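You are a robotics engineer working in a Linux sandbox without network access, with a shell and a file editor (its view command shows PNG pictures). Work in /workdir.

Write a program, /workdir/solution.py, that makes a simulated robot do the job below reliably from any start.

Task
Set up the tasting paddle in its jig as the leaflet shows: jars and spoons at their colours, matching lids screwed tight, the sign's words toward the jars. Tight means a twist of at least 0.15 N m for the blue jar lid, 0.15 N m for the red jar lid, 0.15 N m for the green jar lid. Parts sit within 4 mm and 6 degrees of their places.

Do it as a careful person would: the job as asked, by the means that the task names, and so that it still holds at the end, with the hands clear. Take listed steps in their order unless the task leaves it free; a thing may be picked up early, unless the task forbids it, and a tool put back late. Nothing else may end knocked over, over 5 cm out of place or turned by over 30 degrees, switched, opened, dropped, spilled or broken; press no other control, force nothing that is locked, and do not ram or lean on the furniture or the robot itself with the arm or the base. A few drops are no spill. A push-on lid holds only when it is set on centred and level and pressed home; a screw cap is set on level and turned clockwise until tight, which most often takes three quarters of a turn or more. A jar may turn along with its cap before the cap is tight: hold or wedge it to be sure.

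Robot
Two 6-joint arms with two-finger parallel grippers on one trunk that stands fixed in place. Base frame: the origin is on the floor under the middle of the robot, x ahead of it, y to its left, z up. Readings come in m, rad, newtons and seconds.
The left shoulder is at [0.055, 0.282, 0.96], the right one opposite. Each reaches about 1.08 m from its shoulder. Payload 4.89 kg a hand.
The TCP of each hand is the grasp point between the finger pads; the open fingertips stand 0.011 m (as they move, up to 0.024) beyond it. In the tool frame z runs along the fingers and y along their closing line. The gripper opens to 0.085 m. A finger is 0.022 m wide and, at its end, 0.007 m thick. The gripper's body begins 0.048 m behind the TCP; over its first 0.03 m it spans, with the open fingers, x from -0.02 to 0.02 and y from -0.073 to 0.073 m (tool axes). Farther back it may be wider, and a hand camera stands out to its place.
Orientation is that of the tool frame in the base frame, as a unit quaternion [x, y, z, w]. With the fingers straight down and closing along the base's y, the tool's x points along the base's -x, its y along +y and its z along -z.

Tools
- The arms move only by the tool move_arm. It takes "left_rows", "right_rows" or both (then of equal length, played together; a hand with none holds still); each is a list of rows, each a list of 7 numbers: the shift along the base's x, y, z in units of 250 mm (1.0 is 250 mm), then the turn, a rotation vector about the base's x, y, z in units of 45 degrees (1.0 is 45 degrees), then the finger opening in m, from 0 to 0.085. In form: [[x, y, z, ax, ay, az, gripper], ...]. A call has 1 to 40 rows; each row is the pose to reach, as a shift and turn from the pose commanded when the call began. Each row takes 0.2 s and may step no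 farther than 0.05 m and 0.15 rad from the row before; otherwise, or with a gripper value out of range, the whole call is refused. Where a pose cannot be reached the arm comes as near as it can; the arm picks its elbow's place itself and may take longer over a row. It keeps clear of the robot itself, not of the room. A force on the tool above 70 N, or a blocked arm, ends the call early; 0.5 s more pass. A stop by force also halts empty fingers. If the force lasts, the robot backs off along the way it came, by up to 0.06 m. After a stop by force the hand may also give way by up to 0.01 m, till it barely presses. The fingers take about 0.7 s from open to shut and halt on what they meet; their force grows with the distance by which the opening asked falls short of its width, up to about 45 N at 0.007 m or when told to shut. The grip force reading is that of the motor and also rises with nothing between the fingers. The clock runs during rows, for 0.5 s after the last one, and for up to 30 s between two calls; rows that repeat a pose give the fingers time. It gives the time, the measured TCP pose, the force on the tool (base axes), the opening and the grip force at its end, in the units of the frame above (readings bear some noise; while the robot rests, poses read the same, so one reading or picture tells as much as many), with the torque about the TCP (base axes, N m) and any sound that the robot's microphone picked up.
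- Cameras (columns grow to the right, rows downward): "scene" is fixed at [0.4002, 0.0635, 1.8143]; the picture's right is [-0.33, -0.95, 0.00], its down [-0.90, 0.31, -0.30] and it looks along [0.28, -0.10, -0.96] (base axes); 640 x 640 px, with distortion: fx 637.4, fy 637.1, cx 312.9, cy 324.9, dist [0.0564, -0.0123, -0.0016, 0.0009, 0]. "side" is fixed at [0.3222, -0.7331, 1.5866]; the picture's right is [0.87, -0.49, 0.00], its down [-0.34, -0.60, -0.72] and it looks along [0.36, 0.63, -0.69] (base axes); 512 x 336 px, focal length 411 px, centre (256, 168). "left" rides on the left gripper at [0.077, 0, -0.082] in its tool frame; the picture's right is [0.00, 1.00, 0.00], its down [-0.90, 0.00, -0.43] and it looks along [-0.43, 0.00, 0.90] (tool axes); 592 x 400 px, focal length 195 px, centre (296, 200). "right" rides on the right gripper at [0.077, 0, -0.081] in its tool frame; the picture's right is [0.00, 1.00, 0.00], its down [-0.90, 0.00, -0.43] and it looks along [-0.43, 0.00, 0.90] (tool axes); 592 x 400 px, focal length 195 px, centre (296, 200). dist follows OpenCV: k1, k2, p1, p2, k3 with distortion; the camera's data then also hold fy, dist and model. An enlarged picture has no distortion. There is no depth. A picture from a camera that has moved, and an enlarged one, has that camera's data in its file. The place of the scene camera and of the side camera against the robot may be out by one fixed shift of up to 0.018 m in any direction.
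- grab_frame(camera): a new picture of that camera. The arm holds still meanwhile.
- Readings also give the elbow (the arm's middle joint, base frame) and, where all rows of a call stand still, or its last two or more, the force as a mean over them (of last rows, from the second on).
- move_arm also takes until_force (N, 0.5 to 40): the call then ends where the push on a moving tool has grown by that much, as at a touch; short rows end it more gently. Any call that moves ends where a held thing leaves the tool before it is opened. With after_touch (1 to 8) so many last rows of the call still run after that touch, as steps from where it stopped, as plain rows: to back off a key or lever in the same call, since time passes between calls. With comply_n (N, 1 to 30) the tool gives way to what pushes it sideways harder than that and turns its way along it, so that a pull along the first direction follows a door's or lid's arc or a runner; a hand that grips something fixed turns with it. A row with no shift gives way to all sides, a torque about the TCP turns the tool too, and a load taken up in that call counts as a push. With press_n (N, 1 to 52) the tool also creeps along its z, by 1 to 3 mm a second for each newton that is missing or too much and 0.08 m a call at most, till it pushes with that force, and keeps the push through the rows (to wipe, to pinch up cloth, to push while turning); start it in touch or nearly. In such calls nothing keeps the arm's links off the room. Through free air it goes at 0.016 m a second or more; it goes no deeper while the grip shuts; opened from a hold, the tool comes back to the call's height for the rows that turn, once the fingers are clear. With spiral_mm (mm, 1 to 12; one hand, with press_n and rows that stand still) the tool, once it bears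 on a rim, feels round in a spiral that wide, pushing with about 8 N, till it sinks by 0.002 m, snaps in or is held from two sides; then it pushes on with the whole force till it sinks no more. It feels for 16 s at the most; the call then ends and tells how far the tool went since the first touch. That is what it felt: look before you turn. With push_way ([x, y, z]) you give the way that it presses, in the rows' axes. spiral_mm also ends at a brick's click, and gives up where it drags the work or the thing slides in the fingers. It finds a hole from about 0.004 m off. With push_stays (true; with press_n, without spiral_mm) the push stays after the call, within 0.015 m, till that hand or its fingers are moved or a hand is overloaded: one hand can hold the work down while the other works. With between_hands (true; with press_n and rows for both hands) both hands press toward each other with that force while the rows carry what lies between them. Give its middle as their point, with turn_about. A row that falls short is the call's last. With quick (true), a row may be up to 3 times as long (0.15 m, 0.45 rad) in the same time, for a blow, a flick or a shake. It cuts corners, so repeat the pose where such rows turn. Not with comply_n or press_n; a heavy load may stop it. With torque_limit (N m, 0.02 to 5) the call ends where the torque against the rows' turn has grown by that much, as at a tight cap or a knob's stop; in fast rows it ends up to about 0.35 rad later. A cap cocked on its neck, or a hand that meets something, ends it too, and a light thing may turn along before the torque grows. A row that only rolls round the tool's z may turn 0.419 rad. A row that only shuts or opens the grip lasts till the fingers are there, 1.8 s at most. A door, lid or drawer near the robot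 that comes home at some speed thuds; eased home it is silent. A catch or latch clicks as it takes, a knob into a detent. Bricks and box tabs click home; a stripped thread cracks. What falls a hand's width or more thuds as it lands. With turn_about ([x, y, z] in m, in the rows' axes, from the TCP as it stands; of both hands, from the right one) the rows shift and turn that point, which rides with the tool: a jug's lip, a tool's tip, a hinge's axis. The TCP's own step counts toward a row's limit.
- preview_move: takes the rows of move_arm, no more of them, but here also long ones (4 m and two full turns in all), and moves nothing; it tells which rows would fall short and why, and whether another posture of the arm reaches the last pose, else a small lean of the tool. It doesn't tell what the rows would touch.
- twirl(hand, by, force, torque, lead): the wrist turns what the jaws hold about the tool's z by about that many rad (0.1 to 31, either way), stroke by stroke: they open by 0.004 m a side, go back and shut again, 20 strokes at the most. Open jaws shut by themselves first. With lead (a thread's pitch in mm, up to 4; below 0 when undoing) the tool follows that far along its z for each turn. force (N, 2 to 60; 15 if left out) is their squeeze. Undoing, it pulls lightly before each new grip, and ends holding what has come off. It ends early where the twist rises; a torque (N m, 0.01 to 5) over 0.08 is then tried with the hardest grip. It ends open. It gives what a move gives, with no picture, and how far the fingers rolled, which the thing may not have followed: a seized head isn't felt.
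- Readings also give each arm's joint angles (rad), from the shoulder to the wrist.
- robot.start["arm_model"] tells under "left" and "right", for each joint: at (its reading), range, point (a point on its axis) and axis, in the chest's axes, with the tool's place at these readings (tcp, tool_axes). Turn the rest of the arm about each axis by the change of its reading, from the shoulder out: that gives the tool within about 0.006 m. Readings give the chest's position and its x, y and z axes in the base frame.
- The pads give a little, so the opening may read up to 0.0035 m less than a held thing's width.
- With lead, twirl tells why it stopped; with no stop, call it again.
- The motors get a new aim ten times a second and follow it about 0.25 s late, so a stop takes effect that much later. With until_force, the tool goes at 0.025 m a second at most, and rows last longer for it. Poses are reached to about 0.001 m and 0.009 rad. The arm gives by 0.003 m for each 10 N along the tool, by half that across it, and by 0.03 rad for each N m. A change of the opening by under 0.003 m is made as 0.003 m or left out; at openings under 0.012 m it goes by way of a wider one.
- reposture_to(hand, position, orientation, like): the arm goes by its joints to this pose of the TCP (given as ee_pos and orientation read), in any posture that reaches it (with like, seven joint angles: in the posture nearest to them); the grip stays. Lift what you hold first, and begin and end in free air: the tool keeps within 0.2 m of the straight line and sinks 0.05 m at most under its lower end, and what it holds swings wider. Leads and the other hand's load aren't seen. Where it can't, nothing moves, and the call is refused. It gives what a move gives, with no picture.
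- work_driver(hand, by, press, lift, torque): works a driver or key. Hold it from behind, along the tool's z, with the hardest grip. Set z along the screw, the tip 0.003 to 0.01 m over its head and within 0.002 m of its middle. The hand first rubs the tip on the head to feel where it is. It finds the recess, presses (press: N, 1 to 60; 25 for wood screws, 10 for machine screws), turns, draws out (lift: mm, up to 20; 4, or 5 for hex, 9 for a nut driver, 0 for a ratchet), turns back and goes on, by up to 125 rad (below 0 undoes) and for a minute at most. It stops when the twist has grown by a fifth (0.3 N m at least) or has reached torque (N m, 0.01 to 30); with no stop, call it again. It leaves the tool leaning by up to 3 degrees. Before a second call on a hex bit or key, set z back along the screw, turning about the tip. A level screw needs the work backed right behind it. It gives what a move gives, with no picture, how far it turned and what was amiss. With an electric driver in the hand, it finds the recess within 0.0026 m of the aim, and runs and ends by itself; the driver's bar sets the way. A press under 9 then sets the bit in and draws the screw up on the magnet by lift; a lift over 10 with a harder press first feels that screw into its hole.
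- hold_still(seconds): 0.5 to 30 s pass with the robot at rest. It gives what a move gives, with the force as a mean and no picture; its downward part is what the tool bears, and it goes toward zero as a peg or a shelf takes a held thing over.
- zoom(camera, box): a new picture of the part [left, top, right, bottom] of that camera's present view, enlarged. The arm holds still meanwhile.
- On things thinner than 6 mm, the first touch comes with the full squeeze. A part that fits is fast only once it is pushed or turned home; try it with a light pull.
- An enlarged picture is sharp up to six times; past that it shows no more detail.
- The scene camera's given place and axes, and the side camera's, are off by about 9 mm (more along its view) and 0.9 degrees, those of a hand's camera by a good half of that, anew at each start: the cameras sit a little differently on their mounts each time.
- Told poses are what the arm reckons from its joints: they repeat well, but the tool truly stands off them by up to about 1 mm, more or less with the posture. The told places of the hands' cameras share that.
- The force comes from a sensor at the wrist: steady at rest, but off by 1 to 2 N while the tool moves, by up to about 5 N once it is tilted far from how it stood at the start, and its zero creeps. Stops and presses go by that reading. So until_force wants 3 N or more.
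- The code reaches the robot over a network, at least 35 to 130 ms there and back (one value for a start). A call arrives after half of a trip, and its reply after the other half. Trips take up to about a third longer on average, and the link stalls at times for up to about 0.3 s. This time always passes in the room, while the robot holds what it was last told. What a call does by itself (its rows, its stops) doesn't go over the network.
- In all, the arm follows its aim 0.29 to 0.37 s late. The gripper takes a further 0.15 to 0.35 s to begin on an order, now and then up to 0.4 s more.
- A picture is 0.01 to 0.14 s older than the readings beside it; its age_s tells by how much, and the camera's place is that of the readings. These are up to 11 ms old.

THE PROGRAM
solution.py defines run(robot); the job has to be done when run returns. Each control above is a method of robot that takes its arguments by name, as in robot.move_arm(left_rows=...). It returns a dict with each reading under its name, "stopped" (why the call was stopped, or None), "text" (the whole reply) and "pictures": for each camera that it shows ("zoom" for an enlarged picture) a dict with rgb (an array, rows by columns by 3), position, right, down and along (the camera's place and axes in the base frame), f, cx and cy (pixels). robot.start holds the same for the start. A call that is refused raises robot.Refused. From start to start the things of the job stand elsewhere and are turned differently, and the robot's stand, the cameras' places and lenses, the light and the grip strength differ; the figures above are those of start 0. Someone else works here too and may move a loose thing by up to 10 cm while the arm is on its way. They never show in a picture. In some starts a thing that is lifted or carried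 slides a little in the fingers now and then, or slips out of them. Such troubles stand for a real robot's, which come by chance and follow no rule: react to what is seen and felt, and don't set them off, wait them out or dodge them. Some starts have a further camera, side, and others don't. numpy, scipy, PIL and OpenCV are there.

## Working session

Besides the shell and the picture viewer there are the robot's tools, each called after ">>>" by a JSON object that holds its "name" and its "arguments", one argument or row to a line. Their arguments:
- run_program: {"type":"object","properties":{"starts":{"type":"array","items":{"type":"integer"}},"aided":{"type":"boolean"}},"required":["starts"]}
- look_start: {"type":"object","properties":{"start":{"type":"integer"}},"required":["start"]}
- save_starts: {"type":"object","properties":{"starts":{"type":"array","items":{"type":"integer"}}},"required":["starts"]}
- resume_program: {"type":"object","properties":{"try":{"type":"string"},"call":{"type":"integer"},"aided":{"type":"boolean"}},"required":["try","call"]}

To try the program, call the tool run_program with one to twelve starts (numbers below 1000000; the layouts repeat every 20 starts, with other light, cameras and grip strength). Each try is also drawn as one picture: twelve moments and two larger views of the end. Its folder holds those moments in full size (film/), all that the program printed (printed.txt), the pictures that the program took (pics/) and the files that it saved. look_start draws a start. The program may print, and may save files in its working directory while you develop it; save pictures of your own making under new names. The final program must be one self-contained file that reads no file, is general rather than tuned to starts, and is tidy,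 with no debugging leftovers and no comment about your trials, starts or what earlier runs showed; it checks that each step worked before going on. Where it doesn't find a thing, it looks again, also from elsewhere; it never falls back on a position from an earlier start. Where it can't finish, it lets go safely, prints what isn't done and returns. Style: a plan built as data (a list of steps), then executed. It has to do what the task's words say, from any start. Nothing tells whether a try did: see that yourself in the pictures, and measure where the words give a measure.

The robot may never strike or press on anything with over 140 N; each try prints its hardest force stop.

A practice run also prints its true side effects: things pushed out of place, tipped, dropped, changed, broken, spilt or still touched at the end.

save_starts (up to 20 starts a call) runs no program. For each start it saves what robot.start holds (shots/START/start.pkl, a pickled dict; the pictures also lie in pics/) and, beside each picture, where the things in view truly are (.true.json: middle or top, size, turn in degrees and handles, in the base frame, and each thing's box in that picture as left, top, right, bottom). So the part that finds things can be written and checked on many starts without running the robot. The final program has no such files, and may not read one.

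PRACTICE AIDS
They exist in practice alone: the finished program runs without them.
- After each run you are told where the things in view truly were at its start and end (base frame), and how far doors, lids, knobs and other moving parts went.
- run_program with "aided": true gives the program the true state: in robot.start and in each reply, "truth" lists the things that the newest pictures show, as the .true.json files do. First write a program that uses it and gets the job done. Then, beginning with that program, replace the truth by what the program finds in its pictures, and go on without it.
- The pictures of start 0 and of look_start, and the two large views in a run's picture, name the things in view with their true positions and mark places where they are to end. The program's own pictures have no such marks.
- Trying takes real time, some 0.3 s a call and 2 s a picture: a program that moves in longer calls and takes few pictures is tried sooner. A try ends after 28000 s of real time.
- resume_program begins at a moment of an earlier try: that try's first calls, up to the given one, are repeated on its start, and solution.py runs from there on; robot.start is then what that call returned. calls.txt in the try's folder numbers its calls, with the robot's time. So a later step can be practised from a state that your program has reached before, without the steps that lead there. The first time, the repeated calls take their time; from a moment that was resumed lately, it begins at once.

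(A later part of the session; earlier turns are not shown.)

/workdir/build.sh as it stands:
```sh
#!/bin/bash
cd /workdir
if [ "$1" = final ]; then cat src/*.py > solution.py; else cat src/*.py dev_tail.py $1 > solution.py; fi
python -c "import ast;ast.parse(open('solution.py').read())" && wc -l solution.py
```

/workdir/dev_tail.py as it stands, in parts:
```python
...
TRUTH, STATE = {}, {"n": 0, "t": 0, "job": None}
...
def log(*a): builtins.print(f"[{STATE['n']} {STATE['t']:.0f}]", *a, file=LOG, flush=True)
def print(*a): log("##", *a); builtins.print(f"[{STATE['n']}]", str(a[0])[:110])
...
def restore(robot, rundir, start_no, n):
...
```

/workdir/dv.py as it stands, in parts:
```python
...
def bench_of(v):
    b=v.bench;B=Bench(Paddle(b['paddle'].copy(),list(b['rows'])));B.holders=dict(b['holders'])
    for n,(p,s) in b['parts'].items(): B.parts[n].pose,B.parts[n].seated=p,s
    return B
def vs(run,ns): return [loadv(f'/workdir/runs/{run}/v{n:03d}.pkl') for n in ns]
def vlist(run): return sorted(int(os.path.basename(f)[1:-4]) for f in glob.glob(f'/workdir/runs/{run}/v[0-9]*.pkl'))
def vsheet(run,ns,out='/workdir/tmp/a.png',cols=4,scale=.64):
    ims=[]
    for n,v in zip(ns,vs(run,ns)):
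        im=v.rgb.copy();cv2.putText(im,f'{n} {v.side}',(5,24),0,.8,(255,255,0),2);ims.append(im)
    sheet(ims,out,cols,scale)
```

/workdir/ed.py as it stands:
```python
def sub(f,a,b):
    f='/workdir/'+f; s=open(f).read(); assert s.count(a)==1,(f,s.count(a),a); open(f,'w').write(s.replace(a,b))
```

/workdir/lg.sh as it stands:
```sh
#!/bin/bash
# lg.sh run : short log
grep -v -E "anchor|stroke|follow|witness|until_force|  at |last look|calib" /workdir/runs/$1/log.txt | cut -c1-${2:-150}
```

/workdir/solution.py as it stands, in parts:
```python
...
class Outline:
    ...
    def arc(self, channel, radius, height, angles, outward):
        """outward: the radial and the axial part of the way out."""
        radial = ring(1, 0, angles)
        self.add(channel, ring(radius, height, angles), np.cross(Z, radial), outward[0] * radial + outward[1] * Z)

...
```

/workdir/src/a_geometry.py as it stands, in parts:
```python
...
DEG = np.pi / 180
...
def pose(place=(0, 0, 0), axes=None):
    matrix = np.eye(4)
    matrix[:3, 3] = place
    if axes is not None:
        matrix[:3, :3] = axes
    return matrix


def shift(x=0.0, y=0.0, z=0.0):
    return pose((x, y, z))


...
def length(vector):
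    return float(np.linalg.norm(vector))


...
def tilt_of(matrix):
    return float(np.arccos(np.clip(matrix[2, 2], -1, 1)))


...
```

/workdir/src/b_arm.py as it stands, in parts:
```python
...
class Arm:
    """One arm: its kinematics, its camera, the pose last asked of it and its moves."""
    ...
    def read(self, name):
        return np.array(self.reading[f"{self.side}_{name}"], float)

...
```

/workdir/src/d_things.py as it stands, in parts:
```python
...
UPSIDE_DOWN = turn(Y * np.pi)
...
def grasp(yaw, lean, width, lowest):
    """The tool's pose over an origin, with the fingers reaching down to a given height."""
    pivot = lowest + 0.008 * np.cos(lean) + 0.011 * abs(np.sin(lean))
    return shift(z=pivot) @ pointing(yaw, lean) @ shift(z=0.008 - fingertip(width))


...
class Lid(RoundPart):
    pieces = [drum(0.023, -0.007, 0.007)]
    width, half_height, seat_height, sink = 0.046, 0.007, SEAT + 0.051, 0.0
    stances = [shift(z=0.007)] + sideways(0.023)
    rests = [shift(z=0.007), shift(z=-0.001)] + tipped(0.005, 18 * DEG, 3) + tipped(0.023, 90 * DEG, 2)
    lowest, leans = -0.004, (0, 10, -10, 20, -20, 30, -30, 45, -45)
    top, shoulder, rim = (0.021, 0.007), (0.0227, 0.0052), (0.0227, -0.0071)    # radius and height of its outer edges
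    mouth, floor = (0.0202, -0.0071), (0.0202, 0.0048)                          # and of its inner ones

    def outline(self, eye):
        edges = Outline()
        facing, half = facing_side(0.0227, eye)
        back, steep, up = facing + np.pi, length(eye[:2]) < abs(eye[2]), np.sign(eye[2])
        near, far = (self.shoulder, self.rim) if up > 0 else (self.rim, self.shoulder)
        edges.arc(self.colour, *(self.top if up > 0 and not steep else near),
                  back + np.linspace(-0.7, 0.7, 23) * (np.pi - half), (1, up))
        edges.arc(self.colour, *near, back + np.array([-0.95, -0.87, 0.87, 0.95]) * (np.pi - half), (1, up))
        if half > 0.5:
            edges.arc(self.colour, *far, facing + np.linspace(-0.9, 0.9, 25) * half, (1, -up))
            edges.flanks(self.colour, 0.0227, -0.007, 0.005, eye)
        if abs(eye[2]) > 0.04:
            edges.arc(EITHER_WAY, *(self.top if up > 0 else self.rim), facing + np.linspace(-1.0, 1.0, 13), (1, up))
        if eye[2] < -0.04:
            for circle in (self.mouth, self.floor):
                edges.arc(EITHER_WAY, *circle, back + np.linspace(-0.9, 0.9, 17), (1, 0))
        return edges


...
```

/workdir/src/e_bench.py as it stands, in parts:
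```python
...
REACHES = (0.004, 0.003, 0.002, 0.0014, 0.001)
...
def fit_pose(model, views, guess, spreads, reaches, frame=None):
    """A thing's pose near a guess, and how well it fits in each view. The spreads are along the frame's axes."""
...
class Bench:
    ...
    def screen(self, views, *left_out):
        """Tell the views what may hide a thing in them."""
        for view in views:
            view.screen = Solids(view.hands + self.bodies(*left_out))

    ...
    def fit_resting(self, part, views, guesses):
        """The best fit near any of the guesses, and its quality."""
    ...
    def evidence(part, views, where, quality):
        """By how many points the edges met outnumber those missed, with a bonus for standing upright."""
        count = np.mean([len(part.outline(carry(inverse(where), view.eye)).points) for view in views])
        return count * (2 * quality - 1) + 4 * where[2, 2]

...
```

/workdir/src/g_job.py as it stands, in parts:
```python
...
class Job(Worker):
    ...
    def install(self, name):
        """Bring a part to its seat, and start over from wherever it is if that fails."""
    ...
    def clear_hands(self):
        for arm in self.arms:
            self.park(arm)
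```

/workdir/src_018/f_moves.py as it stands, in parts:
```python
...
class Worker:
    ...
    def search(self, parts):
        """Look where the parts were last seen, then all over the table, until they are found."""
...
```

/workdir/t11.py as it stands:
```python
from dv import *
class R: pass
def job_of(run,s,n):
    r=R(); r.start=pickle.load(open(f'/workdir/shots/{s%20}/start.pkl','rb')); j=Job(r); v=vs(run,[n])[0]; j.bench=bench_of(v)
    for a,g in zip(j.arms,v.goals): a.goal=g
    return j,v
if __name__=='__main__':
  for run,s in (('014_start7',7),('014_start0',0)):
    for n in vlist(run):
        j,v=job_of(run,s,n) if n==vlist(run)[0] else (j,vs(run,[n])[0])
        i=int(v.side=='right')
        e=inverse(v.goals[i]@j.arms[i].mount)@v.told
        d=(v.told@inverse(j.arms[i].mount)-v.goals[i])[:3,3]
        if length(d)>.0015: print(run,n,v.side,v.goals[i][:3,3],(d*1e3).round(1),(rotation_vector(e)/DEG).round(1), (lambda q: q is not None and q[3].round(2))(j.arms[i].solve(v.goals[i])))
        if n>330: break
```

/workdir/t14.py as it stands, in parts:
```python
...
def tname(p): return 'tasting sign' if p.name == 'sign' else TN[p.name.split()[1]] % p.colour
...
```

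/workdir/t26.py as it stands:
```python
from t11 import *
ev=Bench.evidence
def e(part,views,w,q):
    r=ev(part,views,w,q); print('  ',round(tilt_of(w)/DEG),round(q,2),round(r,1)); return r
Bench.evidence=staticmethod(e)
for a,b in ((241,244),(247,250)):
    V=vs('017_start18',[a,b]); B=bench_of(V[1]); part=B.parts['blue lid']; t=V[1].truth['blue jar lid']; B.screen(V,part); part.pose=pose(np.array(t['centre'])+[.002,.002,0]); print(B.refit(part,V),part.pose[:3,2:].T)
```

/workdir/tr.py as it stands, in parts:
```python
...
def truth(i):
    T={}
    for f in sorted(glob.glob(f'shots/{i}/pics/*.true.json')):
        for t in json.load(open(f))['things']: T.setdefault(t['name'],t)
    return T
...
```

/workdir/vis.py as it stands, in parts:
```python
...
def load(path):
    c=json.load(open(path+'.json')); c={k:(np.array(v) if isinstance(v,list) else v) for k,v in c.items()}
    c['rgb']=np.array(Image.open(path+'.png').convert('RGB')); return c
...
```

View /workdir/tmp/a.png

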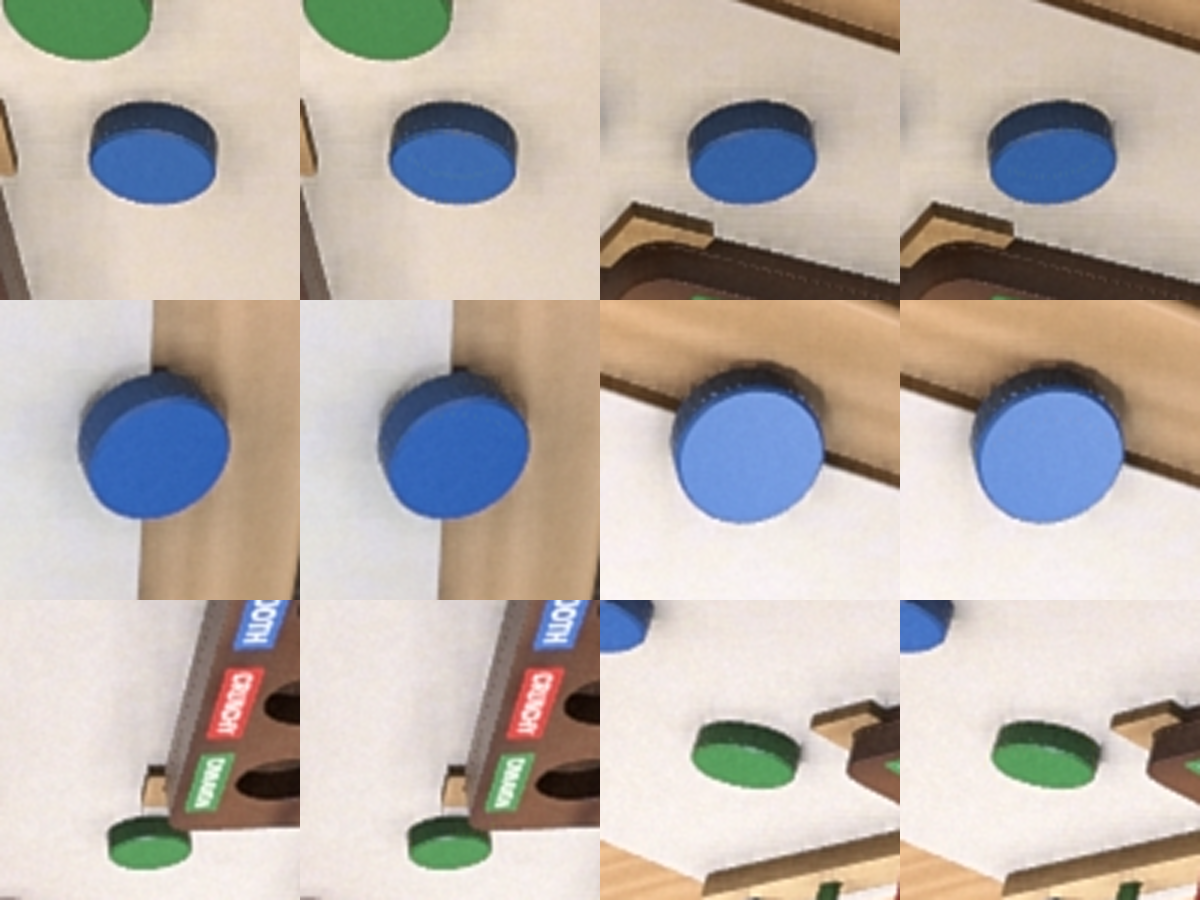

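```bash
cd /workdir && python - <<'EOF'
from ed import sub
sub('src/d_things.py','''    top, shoulder, rim = (0.021, 0.007), (0.0227, 0.0052), (0.0227, -0.0071)    # radius and height of its outer edges
    mouth, floor = (0.0202, -0.0071), (0.0202, 0.0048)                          # and of its inner ones
''','''    # The radius and the height of its round edges; the last one is inside.
    top, shoulder, rim, floor = (0.021, 0.007), (0.0227, 0.0052), (0.0227, -0.0071), (0.0202, 0.0048)
''')
sub('src/d_things.py','''            for circle in (self.mouth, self.floor):
                edges.arc(EITHER_WAY, *circle, back + np.linspace(-0.9, 0.9, 17), (1, 0))
''','''            edges.arc(EITHER_WAY, *self.floor, back + np.linspace(-0.9, 0.9, 27), (1, 0))
''')
EOF
python t26.py
cat > t28.py <<'EOF'
# refit on the measure views of every route
from t14 import *
import re
kind=sys.argv[1]; res=[]
for run in sys.argv[2:]:
    run=os.path.basename(run.rstrip('/'))
    L=open(f'runs/{run}/log.txt').read().split('\n'); al=vlist(run)
    for l in L:
        m=re.match(r'\[(\d+) \d+\] route (\w+ %s)'%kind,l)
        if not m: continue
        n=int(m[1]); ns=[k for k in al if k<=n][-2:]; V=vs(run,ns); B=bench_of(V[1]); part=B.parts[m[2]]; t=V[1].truth[tname(part)]
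        B.screen(V,part); g=[part.pose]+[pose(part.pose[:3,3],r[:3,:3]) for r in part.rests[1:]]
        w,q=B.fit_resting(part,V,g); w2,s2=fit_pose(part,V,w@UPSIDE_DOWN,(.005,)*3+(.15,)*3,REACHES)
        e=length(w[:3,3]-t['centre'])*1e3; dt=tilt_of(w)/DEG-t['tilt']; mg=B.evidence(part,V,w,q)-B.evidence(part,V,w2,np.mean(s2))
        res.append((q,e,abs(dt),mg))
        if q<.65 or e>3.5 or abs(dt)>5 or mg<10 or t['tilt']>5: print(run,ns,m[2],'q %.2f e %.1f tilt %.0f/%d margin %.0f'%(q,e,tilt_of(w)/DEG,t['tilt'],mg))
print(len(res),np.percentile(res,[0,10,50,90,100],axis=0).round(2))
EOF
(python t28.py lid runs/018_* > tmp/o1.txt & python t28.py lid runs/017_* runs/016_* > tmp/o2.txt; wait; cat tmp/o1.txt tmp/o2.txt)
```

```text
   8 0.72 37.7
   177 0.87 72.1
True [[ 0.      0.     -1.    ]
 [ 0.72    0.1147  0.7814]]
   6 0.68 31.9
   178 0.9 79.0
True [[ 0.      0.     -1.    ]
 [ 0.7204  0.1144  0.7814]]
018_start27 [179, 182] blue lid q 0.84 e 2.3 tilt 24/20 margin 47
018_start33 [215, 218] red lid q 0.90 e 1.1 tilt 13/13 margin 28
018_start38 [183, 186] blue lid q 0.86 e 0.8 tilt 22/19 margin 57
018_start39 [183, 186] blue lid q 0.85 e 1.2 tilt 23/21 margin 53
39 [[ 0.81  0.29  0.34 20.99]
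 [ 0.86  0.48  1.4  25.8 ]
 [ 0.91  0.85  1.93 30.  ]
 [ 0.93  1.56  2.62 35.39]
 [ 0.94  2.33  3.51 56.55]]
017_start15 [184, 187] blue lid q 0.88 e 1.0 tilt 22/19 margin 56
017_start18 [181, 184] blue lid q 0.84 e 1.7 tilt 22/19 margin 52
017_start18 [247, 250] blue lid q 0.90 e 1.0 tilt 178/180 margin 50
017_start18 [305, 308] blue lid q 0.86 e 1.2 tilt 178/180 margin 41
017_start18 [363, 366] blue lid q 0.88 e 1.3 tilt 178/180 margin 46
017_start18 [421, 424] blue lid q 0.86 e 1.0 tilt 178/180 margin 42
017_start18 [479, 482] blue lid q 0.87 e 1.1 tilt 178/180 margin 46
017_start18 [537, 540] blue lid q 0.91 e 1.7 tilt 179/180 margin 55
017_start18 [597, 600] blue lid q 0.77 e 1.5 tilt 178/180 margin 33
017_start18 [655, 658] blue lid q 0.88 e 1.2 tilt 178/180 margin 44
017_start7 [177, 180] blue lid q 0.82 e 1.5 tilt 22/20 margin 43
016_start13 [213, 216] red lid q 0.91 e 2.2 tilt 13/13 margin 32
016_start7 [161, 164] blue lid q 0.85 e 1.6 tilt 23/20 margin 48
74 [[ 0.77  0.34  0.21 16.99]
 [ 0.85  0.69  1.34 24.  ]
 [ 0.9   1.32  1.8  29.  ]
 [ 0.93  2.09  2.38 44.04]
 [ 0.95  2.85  3.27 55.54]]
```

```bash
cd /workdir && (python t28.py jar runs/018_* > tmp/o1.txt & python t28.py jar runs/017_* > tmp/o2.txt; wait; cat tmp/o1.txt tmp/o2.txt); grep -H "##" runs/01[0-8]_*/log.txt | grep -v "set up" | grep -v 017_start18 | cut -c1-150
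```

```text
018_start20 [150, 153] green jar q 0.85 e 0.5 tilt 13/13 margin 57
018_start22 [144, 147] green jar q 0.83 e 0.4 tilt 92/90 margin 32
018_start24 [142, 145] green jar q 0.82 e 0.7 tilt 19/19 margin 61
018_start25 [101, 104] red jar q 0.86 e 1.3 tilt 13/13 margin 38
018_start27 [113, 116] red jar q 0.83 e 1.0 tilt 13/13 margin 40
018_start28 [154, 157] green jar q 0.84 e 2.4 tilt 20/20 margin 57
018_start36 [167, 170] green jar q 0.88 e 1.3 tilt 12/11 margin 53
018_start39 [117, 120] red jar q 0.93 e 1.2 tilt 23/23 margin 62
38 [[ 0.77  0.34  0.05 28.99]
 [ 0.83  0.45  0.12 36.33]
 [ 0.88  0.99  0.36 46.5 ]
 [ 0.93  1.49  0.82 55.47]
 [ 0.97  2.4   2.16 61.52]]
017_start11 [117, 120] red jar q 0.80 e 2.3 tilt 13/14 margin 41
017_start12 [136, 139] green jar q 0.83 e 2.7 tilt 15/14 margin 64
017_start16 [138, 141] green jar q 0.85 e 1.6 tilt 12/11 margin 51
017_start7 [111, 114] red jar q 0.88 e 2.4 tilt 13/13 margin 47
41 [[ 0.8   0.74  0.03 32.99]
 [ 0.84  1.    0.11 39.99]
 [ 0.9   1.59  0.4  47.99]
 [ 0.96  2.26  0.65 55.  ]
 [ 0.97  2.66  0.78 63.79]]
runs/016_start0/log.txt:[233 464] ## red lid: it was moved
runs/016_start13/log.txt:[267 565] ## green lid: it was moved
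runs/016_start2/log.txt:[361 747] ## blue spoon: the right arm found no way
runs/016_start2/log.txt:[381 787] ## blue spoon: the right arm found no way
runs/016_start2/log.txt:[401 826] ## blue spoon: the right arm found no way
runs/016_start2/log.txt:[421 866] ## blue spoon: the right arm found no way
runs/016_start2/log.txt:[443 910] ## blue spoon: the right arm found no way
runs/016_start2/log.txt:[463 949] ## blue spoon: the right arm found no way
runs/016_start2/log.txt:[483 988] ## blue spoon: the right arm found no way
runs/016_start2/log.txt:[503 1027] ## blue spoon: the right arm found no way
runs/016_start2/log.txt:[523 1067] ## blue spoon: the right arm found no way
runs/016_start2/log.txt:[626 1271] ## Not done: blue spoon (the right arm found no way).
runs/016_start7/log.txt:[342 745] ## blue spoon: the right arm found no way
runs/016_start7/log.txt:[362 787] ## blue spoon: the right arm found no way
runs/016_start7/log.txt:[382 828] ## blue spoon: the right arm found no way
runs/016_start7/log.txt:[402 870] ## blue spoon: the right arm found no way
runs/016_start7/log.txt:[422 910] ## blue spoon: the right arm found no way
runs/016_start7/log.txt:[442 952] ## blue spoon: the right arm found no way
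runs/016_start7/log.txt:[462 993] ## blue spoon: the right arm found no way
runs/016_start7/log.txt:[482 1034] ## blue spoon: the right arm found no way
runs/016_start7/log.txt:[502 1075] ## blue spoon: the right arm found no way
runs/016_start7/log.txt:[524 1123] ## red spoon: the right arm found no way
runs/016_start7/log.txt:[544 1159] ## red spoon: the right arm found no way
runs/016_start7/log.txt:[564 1200] ## red spoon: the right arm found no way
runs/016_start7/log.txt:[584 1236] ## red spoon: the right arm found no way
runs/016_start7/log.txt:[604 1276] ## red spoon: the right arm found no way
runs/016_start7/log.txt:[624 1316] ## red spoon: the right arm found no way
runs/016_start7/log.txt:[644 1355] ## red spoon: the right arm found no way
runs/016_start7/log.txt:[665 1396] ## red spoon: the right arm found no way
runs/016_start7/log.txt:[685 1436] ## red spoon: the right arm found no way
runs/016_start7/log.txt:[705 1474] ## green spoon: the right arm found no way
runs/016_start7/log.txt:[725 1513] ## green spoon: the right arm found no way
runs/016_start7/log.txt:[745 1551] ## green spoon: the right arm found no way
runs/016_start7/log.txt:[765 1589] ## green spoon: the right arm found no way
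runs/016_start7/log.txt:[785 1627] ## green spoon: the right arm found no way
runs/016_start7/log.txt:[805 1665] ## green spoon: the right arm found no way
runs/016_start7/log.txt:[825 1703] ## green spoon: the right arm found no way
runs/016_start7/log.txt:[845 1741] ## green spoon: the right arm found no way
runs/016_start7/log.txt:[865 1780] ## green spoon: the right arm found no way
runs/016_start7/log.txt:[879 1806] ## sign: there is no way to take it
runs/016_start7/log.txt:[885 1815] ## sign: there is no way to take it
runs/016_start7/log.txt:[887 1821] ## Not done: blue spoon (the right arm found no way).
runs/016_start7/log.txt:[887 1821] ## Not done: red spoon (the right arm found no way).
runs/016_start7/log.txt:[887 1821] ## Not done: green spoon (the right arm found no way).
runs/016_start7/log.txt:[887 1821] ## Not done: sign (there is no way to take it).
runs/017_start11/log.txt:[155 276] ## green jar: it was moved
runs/017_start14/log.txt:[93 164] ## blue jar: it was moved
runs/017_start16/log.txt:[207 417] ## blue lid: it slipped out of the fingers
runs/017_start16/log.txt:[294 583] ## blue lid: it was not found
runs/017_start16/log.txt:[380 746] ## blue lid: it was not found
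runs/017_start16/log.txt:[616 1233] ## Not done: blue lid (it was not found).
runs/017_start17/log.txt:[109 196] ## red jar: it was moved
runs/017_start17/log.txt:[472 798] ## blue spoon: there is no view of its seat
runs/017_start3/log.txt:[83 147] ## blue jar: it was moved
runs/017_start3/log.txt:[103 182] ## blue jar: the left arm was stopped on its way: stopped in row 7 (left hand): the held thing left the tool; the co
runs/018_start22/log.txt:[369 830] ## green lid: it does not sit in its seat
runs/018_start22/log.txt:[369 830] ## green lid: it is no longer where it was
runs/018_start22/log.txt:[455 995] ## green lid: it was not found
runs/018_start22/log.txt:[541 1161] ## green lid: it was not found
runs/018_start22/log.txt:[672 1425] ## Not done: green lid (it was not found).
runs/018_start28/log.txt:[83 147] ## blue jar: it was moved
runs/018_start36/log.txt:[93 167] ## blue jar: it was moved
```

```bash
cd /workdir
cat x1.py; cat > chaos.py <<'EOF'

# ---- chaos: let parts fall on purpose
DROPS = {}      # name -> list of metres carried before the fingers open
_play0 = Arm.play
def _chaos(arm, poses, **o):
    if arm.load is None or o or not DROPS.get(arm.load[0].name) or STATE.get("screw"): return _play0(arm, poses, **o)
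    todo = DROPS[arm.load[0].name]; last = arm.goal
    for k, p in enumerate(poses):
        todo[0] -= length((p - last)[:3, 3]); last = p
        if todo[0] <= 0:
            todo.pop(0); r = _play0(arm, poses[:k + 1])
            if r: return r
            log("CHAOS drop", arm.load[0].name, (arm.goal @ arm.load[1])[:3, 3])
            arm.grip = arm.opening + 0.012; _play0(arm, [arm.goal] * 3); _play0(arm, [shift(z=.03) @ arm.goal, shift(z=.06) @ arm.goal]); arm.grip = 0.0; _play0(arm, [arm.goal] * 3)
            return "the held thing left the tool (chaos)"
    return _play0(arm, poses)
Arm.play = _chaos
def finish(job, names):
    t0 = time.time()
    try:
        for n in names:
            try: job.install(n)
            except Trouble as e: print("NOT DONE", n, e)
        job.clear_hands()
    except Exception: log(traceback.format_exc()); builtins.print(traceback.format_exc()[-500:])
    log("real", round(time.time() - t0), "cpu", round(time.process_time()))
EOF
./lg.sh 018_start28 | grep -n -E "route|confirm" | cut -c1-120; grep -n "" runs/018_start28/calls.txt | sed -n 395,425p | cut -c1-100
```

```text
def run(robot):
    job = Job(Spy(robot)); L, R = job.arms
    def rows(arm, poses): return {f"{arm.side}_rows": [[*((e[:3,3]-arm.goal[:3,3])/.25), *(rotation_vector(e[:3,:3]@arm.goal[:3,:3].T)/(45*DEG)), arm.grip] for e in poses]}
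    def go(arm, T, **k):
        p = robot.preview_move(**rows(arm, arm.line(arm.goal, T, .035)[:40])); builtins.print("PREVIEW", {k: v for k, v in p.items() if k not in ("text",) and not k.startswith(("left", "right", "chest"))}, p["text"][:700])
        r = arm.go(T, **k); builtins.print("GO", arm.side, r, arm.measured[:3,3], T[:3,3], arm.reading["text"][:400].replace("\n"," | "))
    for a in job.arms: job.park(a)
    g = pickle.load(open('/workdir/tmp/g_014_start4_214.pkl','rb'))
    up = shift(z=.1)
    go(L, up@g[0]); go(R, up@g[1]); go(L, up@shift(z=-.03)@g[0], step=.0025, until_force=5)
    go(R, R.rest); go(L, up@shift(y=.078)@g[0]); go(R, up@shift(y=.078)@g[1]); go(R, R.rest)
    go(L, shift(.93,.03,.95)@pointing(90*DEG,30*DEG)); go(L, shift(1.0,.03,1.05)@pointing(0)); go(L, L.rest)
1:[79 140] route blue jar left lean 0 pick yaw 0 place yaw 0 open 0.062 direct
3:[95 167] route blue jar left lean 0 pick yaw -45 place yaw 0 open 0.062 direct
6:[119 214] confirm blue jar [ 1.1  0.4 -0.6] 1.5 [0.76 0.72] [0.644 0.153 0.783] err [-0.8  0.2 -0. ] tilt 1.5/0
7:[125 223] route red jar left lean 0 pick yaw 0 place yaw 0 open 0.062 direct
11:[151 272] confirm red jar [0.8 0.5 0.1] 0.5 [0.61 0.77] [0.644 0.075 0.784] err [-0.7  0.3  0.7] tilt 0.5/0
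12:[157 281] route green jar left lean 0 pick yaw 0 place yaw 0 open 0.062 direct
18:[191 337] confirm green jar [ 0.3 -0.5  0.6] 1.0 [0.88 0.89] [ 0.644 -0.004  0.784] err [ 0.  -0.6  1.2] tilt 1.0/0
19:[199 351] route blue lid right lean 0 pick yaw 0 place yaw 0 open 0.064 direct
22:[240 450] confirm blue lid [-0.2  1.1 -0. ] 2.6 [0.98 0.98] [0.643 0.154 0.806] err [-0.  -0.1  0.5] tilt 2.6/0
23:[246 460] route red lid right lean 0 pick yaw -75 place yaw 0 open 0.064 direct
27:[290 561] confirm red lid [-0.5  0.8  0.4] 3.5 [0.96 0.94] [0.643 0.076 0.806] err [-0.1 -1.4  1. ] tilt 3.5/0
28:[296 570] route green lid right lean 0 pick yaw 0 place yaw 0 open 0.064 direct
31:[337 667] confirm green lid [-0.2  0.6  0.3] 3.0 [0.98 1.  ] [ 0.644 -0.003  0.806] err [ 0.6 -1.6  0.8] tilt 3.0/0
32:[343 676] route blue spoon right lean 0 pick yaw -88 place yaw -90 open 0.024 direct
35:[368 728] confirm blue spoon [0.4 0.3 0.8] 0.1 [1.   0.94] [0.678 0.119 0.809] err [-0.1 -0.8  1.9] tilt 0.1/0
36:[374 736] route red spoon right lean 0 pick yaw 89 place yaw 90 open 0.024 direct
39:[399 785] confirm red spoon [-0.3  0.2  0.9] 0.2 [0.94 0.98] [0.677 0.041 0.809] err [ 0.5 -0.8  2. ] tilt 0.2/0
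40:[405 794] route green spoon right lean 0 pick yaw -90 place yaw -90 open 0.024 direct
43:[430 844] confirm green spoon [0.1 0.1 0.9] 0.2 [1.   0.94] [ 0.678 -0.037  0.809] err [ 1.2 -0.9  2. ] tilt 0.2/0
44:[438 858] route sign left lean 0 pick yaw -90 place yaw -90 open 0.023 direct
55:[471 910] confirm sign [ 0.7 -0.5 -0.3] 0.0 [1. 1.] [0.708 0.075 0.811] err [ 1.4 -1.4  0.8] tilt 0.0/0
395:395 781.4 s move_arm
396:396 781.4 s zoom
397:397 781.6 s preview_move
398:398 785.4 s move_arm
399:399 785.5 s zoom
400:400 786.0 s preview_move
401:401 789.9 s move_arm
402:402 790.0 s zoom
403:403 790.1 s preview_move
404:404 793.9 s move_arm
405:405 794.0 s zoom
406:406 795.7 s move_arm
407:407 795.8 s preview_move
408:408 800.4 s move_arm
409:409 800.5 s zoom
410:410 803.8 s move_arm
411:411 805.5 s move_arm
412:412 807.5 s move_arm
413:413 807.7 s preview_move
414:414 811.6 s move_arm
415:415 812.0 s preview_move
416:416 817.0 s move_arm
417:417 817.1 s zoom
418:418 817.2 s zoom
419:419 819.0 s move_arm
420:420 819.1 s preview_move
421:421 824.2 s move_arm
422:422 828.3 s move_arm
423:423 829.7 s move_arm
424:424 832.0 s move_arm
425:425 832.2 s preview_move
```

```bash
cd /workdir && cat chaos.py > x2.py && cat >> x2.py <<'EOF'
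def run(robot):
    job = restore(robot, "018_start28", 28, 340)
    job.bench.parts["green lid"].seated = True
    DROPS.update({"blue spoon": [0.03], "red spoon": [0.12], "green spoon": [0.25]})
    finish(job, ["blue spoon", "red spoon", "green spoon"])
EOF
./build.sh x2.py; sed -n 336,343p runs/018_start28/calls.txt
```

```text
1694 solution.py
336 667.3 s move_arm
337 667.3 s zoom
338 667.8 s preview_move
339 671.7 s move_arm
340 671.7 s zoom
341 671.9 s preview_move
342 675.8 s move_arm
343 675.8 s zoom
```

>>> {"name": "resume_program", "arguments": {
  "try": "018_start28",
  "call": 340,
  "aided": true
}}

```text
start 28: the program ran to its end; ended at 1394 s after 400 calls; force stops 0; side effects: none; picture: runs/019_start28/film.png
truly, at the start (base frame, m): blue sample jar middle [0.556, 0.286, 0.773], turned 179.0 degrees; blue tasting spoon middle [0.713, -0.245, 0.798], turned -90.0 degrees; red sample jar middle [0.569, 0.403, 0.773], turned 32.0 degrees; red tasting spoon middle [0.713, -0.125, 0.798], turned -90.0 degrees; green sample jar middle [0.464, 0.267, 0.77], turned 177.0 degrees; green tasting spoon middle [0.713, -0.185, 0.798], turned -90.0 degrees; tasting sign middle [0.733, 0.335, 0.8], turned -90.0 degrees; blue jar lid middle [0.504, -0.126, 0.755], turned -85.0 degrees; red jar lid middle [0.636, -0.316, 0.747], turned -65.0 degrees; green jar lid middle [0.62, -0.135, 0.755], turned -90.0 degrees; walnut paddle middle [0.66, 0.075, 0.761], turned -90.0 degrees; tasting board middle [0.625, 0.075, 0.752], turned -90.0 degrees
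truly, at the end (base frame, m): blue sample jar middle [0.643, 0.155, 0.783], turned 174.0 degrees; blue tasting spoon middle [0.677, 0.12, 0.807], turned -90.0 degrees; red sample jar middle [0.643, 0.077, 0.783], turned -28.0 degrees; red tasting spoon middle [0.7, -0.053, 0.781], turned -90.0 degrees; green sample jar middle [0.643, -0.001, 0.783], turned 129.0 degrees; green tasting spoon middle [0.677, -0.035, 0.807], turned -90.0 degrees; tasting sign middle [0.732, 0.336, 0.8], turned -90.0 degrees; blue jar lid middle [0.643, 0.155, 0.805], turned -144.0 degrees; red jar lid middle [0.643, 0.077, 0.805], turned -49.0 degrees; green jar lid middle [0.643, -0.001, 0.805], turned -143.0 degrees; orange t-shirt middle [0.615, -0.628, 0.768], its own corners (two of the hem, then the upper outer ends) [[0.617, -0.584, 0.742], [0.605, -0.654, 0.741], [0.681, -0.605, 0.751], [0.645, -0.554, 0.741]], the middle of its top edge [0.649, -0.572, 0.754], 19% lying open
[358] blue spoon: it slipped out of the fingers
[416] red spoon: the right arm was stopped on its way: the held thing left the tool (chaos)
[459] red spoon: it is no longer where it was
[499] red spoon: it is no longer where it was
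[539] red spoon: it is no longer where it was
[579] red spoon: it is no longer where it was
[597] red spoon: it is no longer where it was
[695] red spoon: it was not found
[707] red spoon: there is no way to take it
[707] NOT DONE
```

```bash
cd /workdir && grep -v -E "anchor|stroke|follow|witness|calib" runs/019_start28/log.txt | grep -v "at sign\|at green spoon" | cut -c1-150 | head -70; python - <<'EOF'
from dv import *
L=vlist('019_start28'); print(L[:60])
EOF
```

```text
[348 679]   at blue spoon [ 0.713 -0.244  0.798] err [ 0.1 -0.3  1. ] tilt 2.3/3
[348 679] route blue spoon right no 1 lean 0 pick yaw -89 place yaw -90 open 0.024 direct
[352 686]   last look [0.97]
[355 693] CHAOS drop blue spoon [ 0.7119 -0.2443  0.8289]
[358 698] ## blue spoon: it slipped out of the fingers
[367 714]   at red spoon [ 0.712 -0.124  0.799] err [-0.9 -0.1  1.7] tilt 1.8/3
[367 714]   at blue spoon [ 0.718 -0.244  0.799] err [1.2 0.5 1.8] tilt 2.2/3
[373 724]   at blue spoon [ 0.718 -0.244  0.798] err [0.7 0.  1.1] tilt 3.3/3
[373 724] route blue spoon right no 0 lean 0 pick yaw 90 place yaw 90 open 0.024 direct
[377 734]   last look [1.]
[386 752]   held blue spoon shift [ 0.9 -0.2 -1.3] rot [-0.4  0.5  0.1] [0.678 0.118 0.839] err [ 0.7 -1.   1.4] tilt 0.6/0 [0.96 0.67]
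[390 763]   ! move_arm {'until_force': 5} stopped in row 18 (right hand): the force on the tool changed by as much as  
[390 763]   lowered True [0.2 0.1 1.4] [ 0.3 -0.5  1.9]
[398 775] confirm blue spoon [0.4 0.6 0.8] 0.1 [0.99 0.94] [0.678 0.12  0.809] err [ 0.9 -0.4  1.9] tilt 0.1/0
[404 784]   at red spoon [ 0.713 -0.125  0.798] err [ 0.1 -0.6  0.7] tilt 2.5/3
[404 784] route red spoon right no 0 lean 0 pick yaw 90 place yaw 90 open 0.024 direct
[408 793]   last look [0.91]
[413 802] CHAOS drop red spoon [ 0.7061 -0.097   0.9031]
[416 807] ## red spoon: the right arm was stopped on its way: the held thing left the tool (chaos)
[447 860]   at red spoon [ 0.703 -0.051  0.78 ] err [ 3.2  1.8 -1.4] tilt 87.6/81
[459 881] ## red spoon: it is no longer where it was
[487 928]   at red spoon [ 0.703 -0.051  0.78 ] err [ 3.5  1.7 -1.3] tilt 87.9/81
[499 949] ## red spoon: it is no longer where it was
[527 996]   at red spoon [ 0.71  -0.034  0.777] err [10.1 18.6 -3.7] tilt 89.3/81
[539 1017] ## red spoon: it is no longer where it was
[567 1064]   at red spoon [ 0.711 -0.034  0.777] err [10.8 18.7 -4.3] tilt 89.3/81
[579 1086] ## red spoon: it is no longer where it was
[585 1093]   at red spoon [ 0.706 -0.044  0.776] err [ 6.3  9.4 -5.2] tilt 90.7/81
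[597 1117] ## red spoon: it is no longer where it was
[695 1303] ## red spoon: it was not found
[701 1319]   at red spoon [ 0.708 -0.042  0.775] err [ 7.6 10.9 -6. ] tilt 90.8/81
[707 1329]   at red spoon [ 0.706 -0.053  0.775] err [ 6.1 -0.4 -6.4] tilt 90.9/81
[707 1329] ## red spoon: there is no way to take it
[707 1329] ## NOT DONE red spoon there is no way to take it
[713 1338] route green spoon right no 1 lean 0 pick yaw -89 place yaw -90 open 0.024 direct
[717 1345]   last look [1.]
[726 1362]   held green spoon shift [-1.5  1.6 -0.4] rot [ 0.3  0.6 -0. ] [ 0.68  -0.039  0.838] err [ 0.7 -1.6  1.4] tilt 0.7/0 [1.   0.67]
[730 1373]   ! move_arm {'until_force': 5} stopped in row 18 (right hand): the force on the tool changed by as much as  
[730 1373]   lowered True [ 1.  -0.2  0.6] [ 0.2 -0.2  0.7]
[738 1388] confirm green spoon [0.1 0.3 0.8] 0.3 [1.   0.91] [ 0.678 -0.037  0.809] err [ 1.2 -1.8  1.9] tilt 0.3/0
[740 1394] real 1182 cpu 111
[345, 348, 352, 364, 367, 370, 373, 377, 385, 386, 395, 398, 401, 404, 408, 422, 425, 428, 431, 436, 439, 444, 447, 450, 453, 456, 459, 462, 465, 468, 471, 476, 479, 484, 487, 490, 493, 496, 499, 502, 505, 508, 511, 516, 519, 524, 527, 530, 533, 536, 539, 542, 545, 548, 551, 556, 559, 564, 567, 570]
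```

```bash
cd /workdir && python - <<'EOF'
from dv import *
vsheet('019_start28',[444,447,450,453,456,459,704,707,698],cols=3,scale=.8)
print(vs('019_start28',[459])[0].truth['red tasting spoon'])
EOF
```

```text
{'name': 'red tasting spoon', 'centre': [0.7, -0.053, 0.781], 'size': [0.024, 0.006, 0.099], 'yaw': -90.0, 'tilt': 81, 'foot_top_z': [0.761, 0.801]}
```

View /workdir/tmp/a.png

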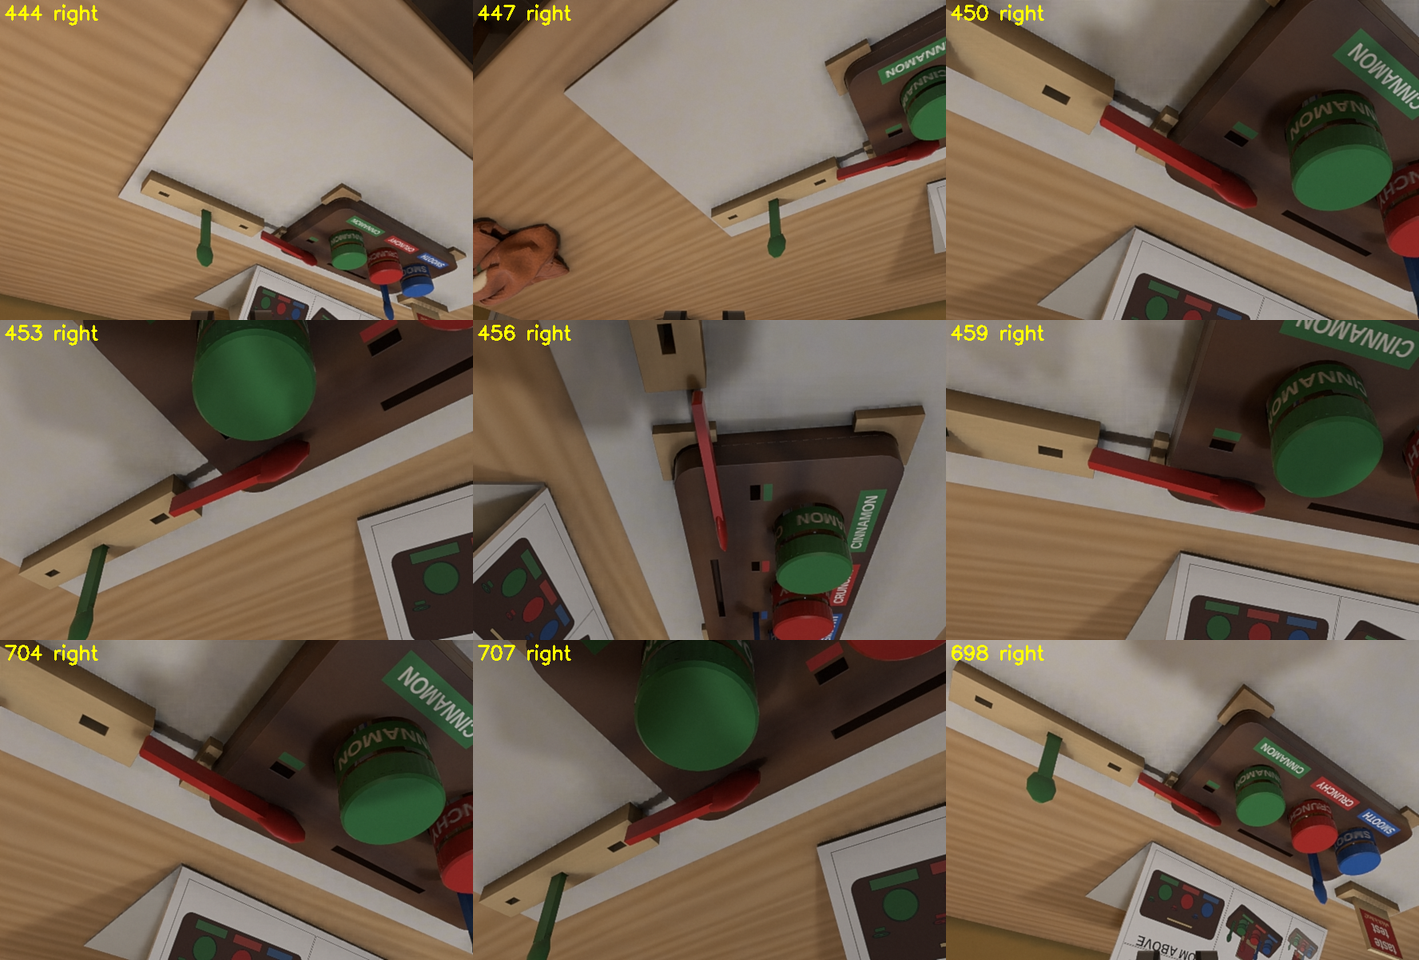

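```bash
cd /workdir && grep -H -i -E "slip|left the tool" runs/01[0-5]_*/printed.txt runs/01[0-5]_*/log.txt 2>/dev/null | cut -c1-170 | head -20; python - <<'EOF'
import glob,re,numpy as np,collections
for d in sorted(glob.glob('/workdir/runs/01[5-8]_*')):
    try: L=open(d+'/log.txt').read().split('\n')
    except: continue
    out=[];first=False
    for l in L:
        if ' route ' in l: first=True; k=0
        m=re.search(r'held (.+?) shift \[(.*?)\] rot \[(.*?)\]',l)
        if m:
            s=np.array(m[2].split(),float); r=np.array(m[3].split(),float)
            if abs(s[2])>2.8 or np.linalg.norm(r)>6 or np.linalg.norm(s)>4.5: out.append(f"{m[1]}#{k} {s} {np.linalg.norm(r):.0f}")
            k+=1
    if out: print(d[14:],' | '.join(out))
EOF
```

```text
runs/014_start4/printed.txt:[162 476]   ! move_arm {} stopped in row 5 (left hand): the held thing left the tool; the commanded pose is now the measured one  
runs/014_start4/printed.txt:[162 476] blue jar: the left arm was stopped on its way: stopped in row 5 (left hand): the held thing left the tool; the commanded pose is now
runs/014_start4/printed.txt:[327 956]   ! move_arm {} stopped in row 7 (left hand): the held thing left the tool; the commanded pose is now the measured one  
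runs/014_start4/printed.txt:[328 962] red jar: it slipped out of the fingers
runs/014_start4/printed.txt:[420 1220]   ! move_arm {} stopped in row 7 (left hand): the held thing left the tool; the commanded pose is now the measured one  
runs/014_start4/printed.txt:[421 1226] red jar: it slipped out of the fingers
runs/014_start4/printed.txt:[883 2551] Not done: red jar (it slipped out of the fingers).
016_start2 red lid#0 [ 0.4 -0.1  3.3] 2
016_start5 sign#0 [-3.3  0.7  2.9] 1
016_start7 blue lid#0 [-4.7  1.5 -0.4] 0
016_start8 red jar#0 [-0.2 -0.3  4.5] 1
017_start1 red jar#0 [-0.4 -0.3  3.2] 1
017_start10 red jar#0 [-0.  -1.1  4.6] 1 | sign#0 [2.4 0.1 4.9] 1
017_start12 sign#0 [ 2.7 -0.3  3.5] 0
017_start16 blue lid#0 [0.6 0.3 4.2] 0 | sign#0 [0.3 0.7 5.2] 1
017_start18 blue lid#0 [0.3 1.6 0.1] 22
017_start3 blue spoon#0 [-2.   0.9 -0. ] 7
017_start7 blue spoon#0 [ 1.6 -3.8 -2.5] 1 | green spoon#0 [ 3.1 -1.  -5.9] 1 | sign#0 [-3.4  1.   3.2] 0
018_start25 sign#0 [-1.  -0.2 16.1] 0 | sign#1 [0.3 0.2 5.3] 1
018_start28 green jar#1 [14.6 -0.2 16. ] 10 | green jar#2 [ 4.3  0.  -1.2] 15 | red lid#0 [ 1.2 -0.8  4.1] 1 | green spoon#0 [-0.2  1.   3.8] 0
018_start36 green jar#0 [ 2.9 -0.4 13.1] 1 | blue lid#0 [ 2.5 -0.7  4. ] 1
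```

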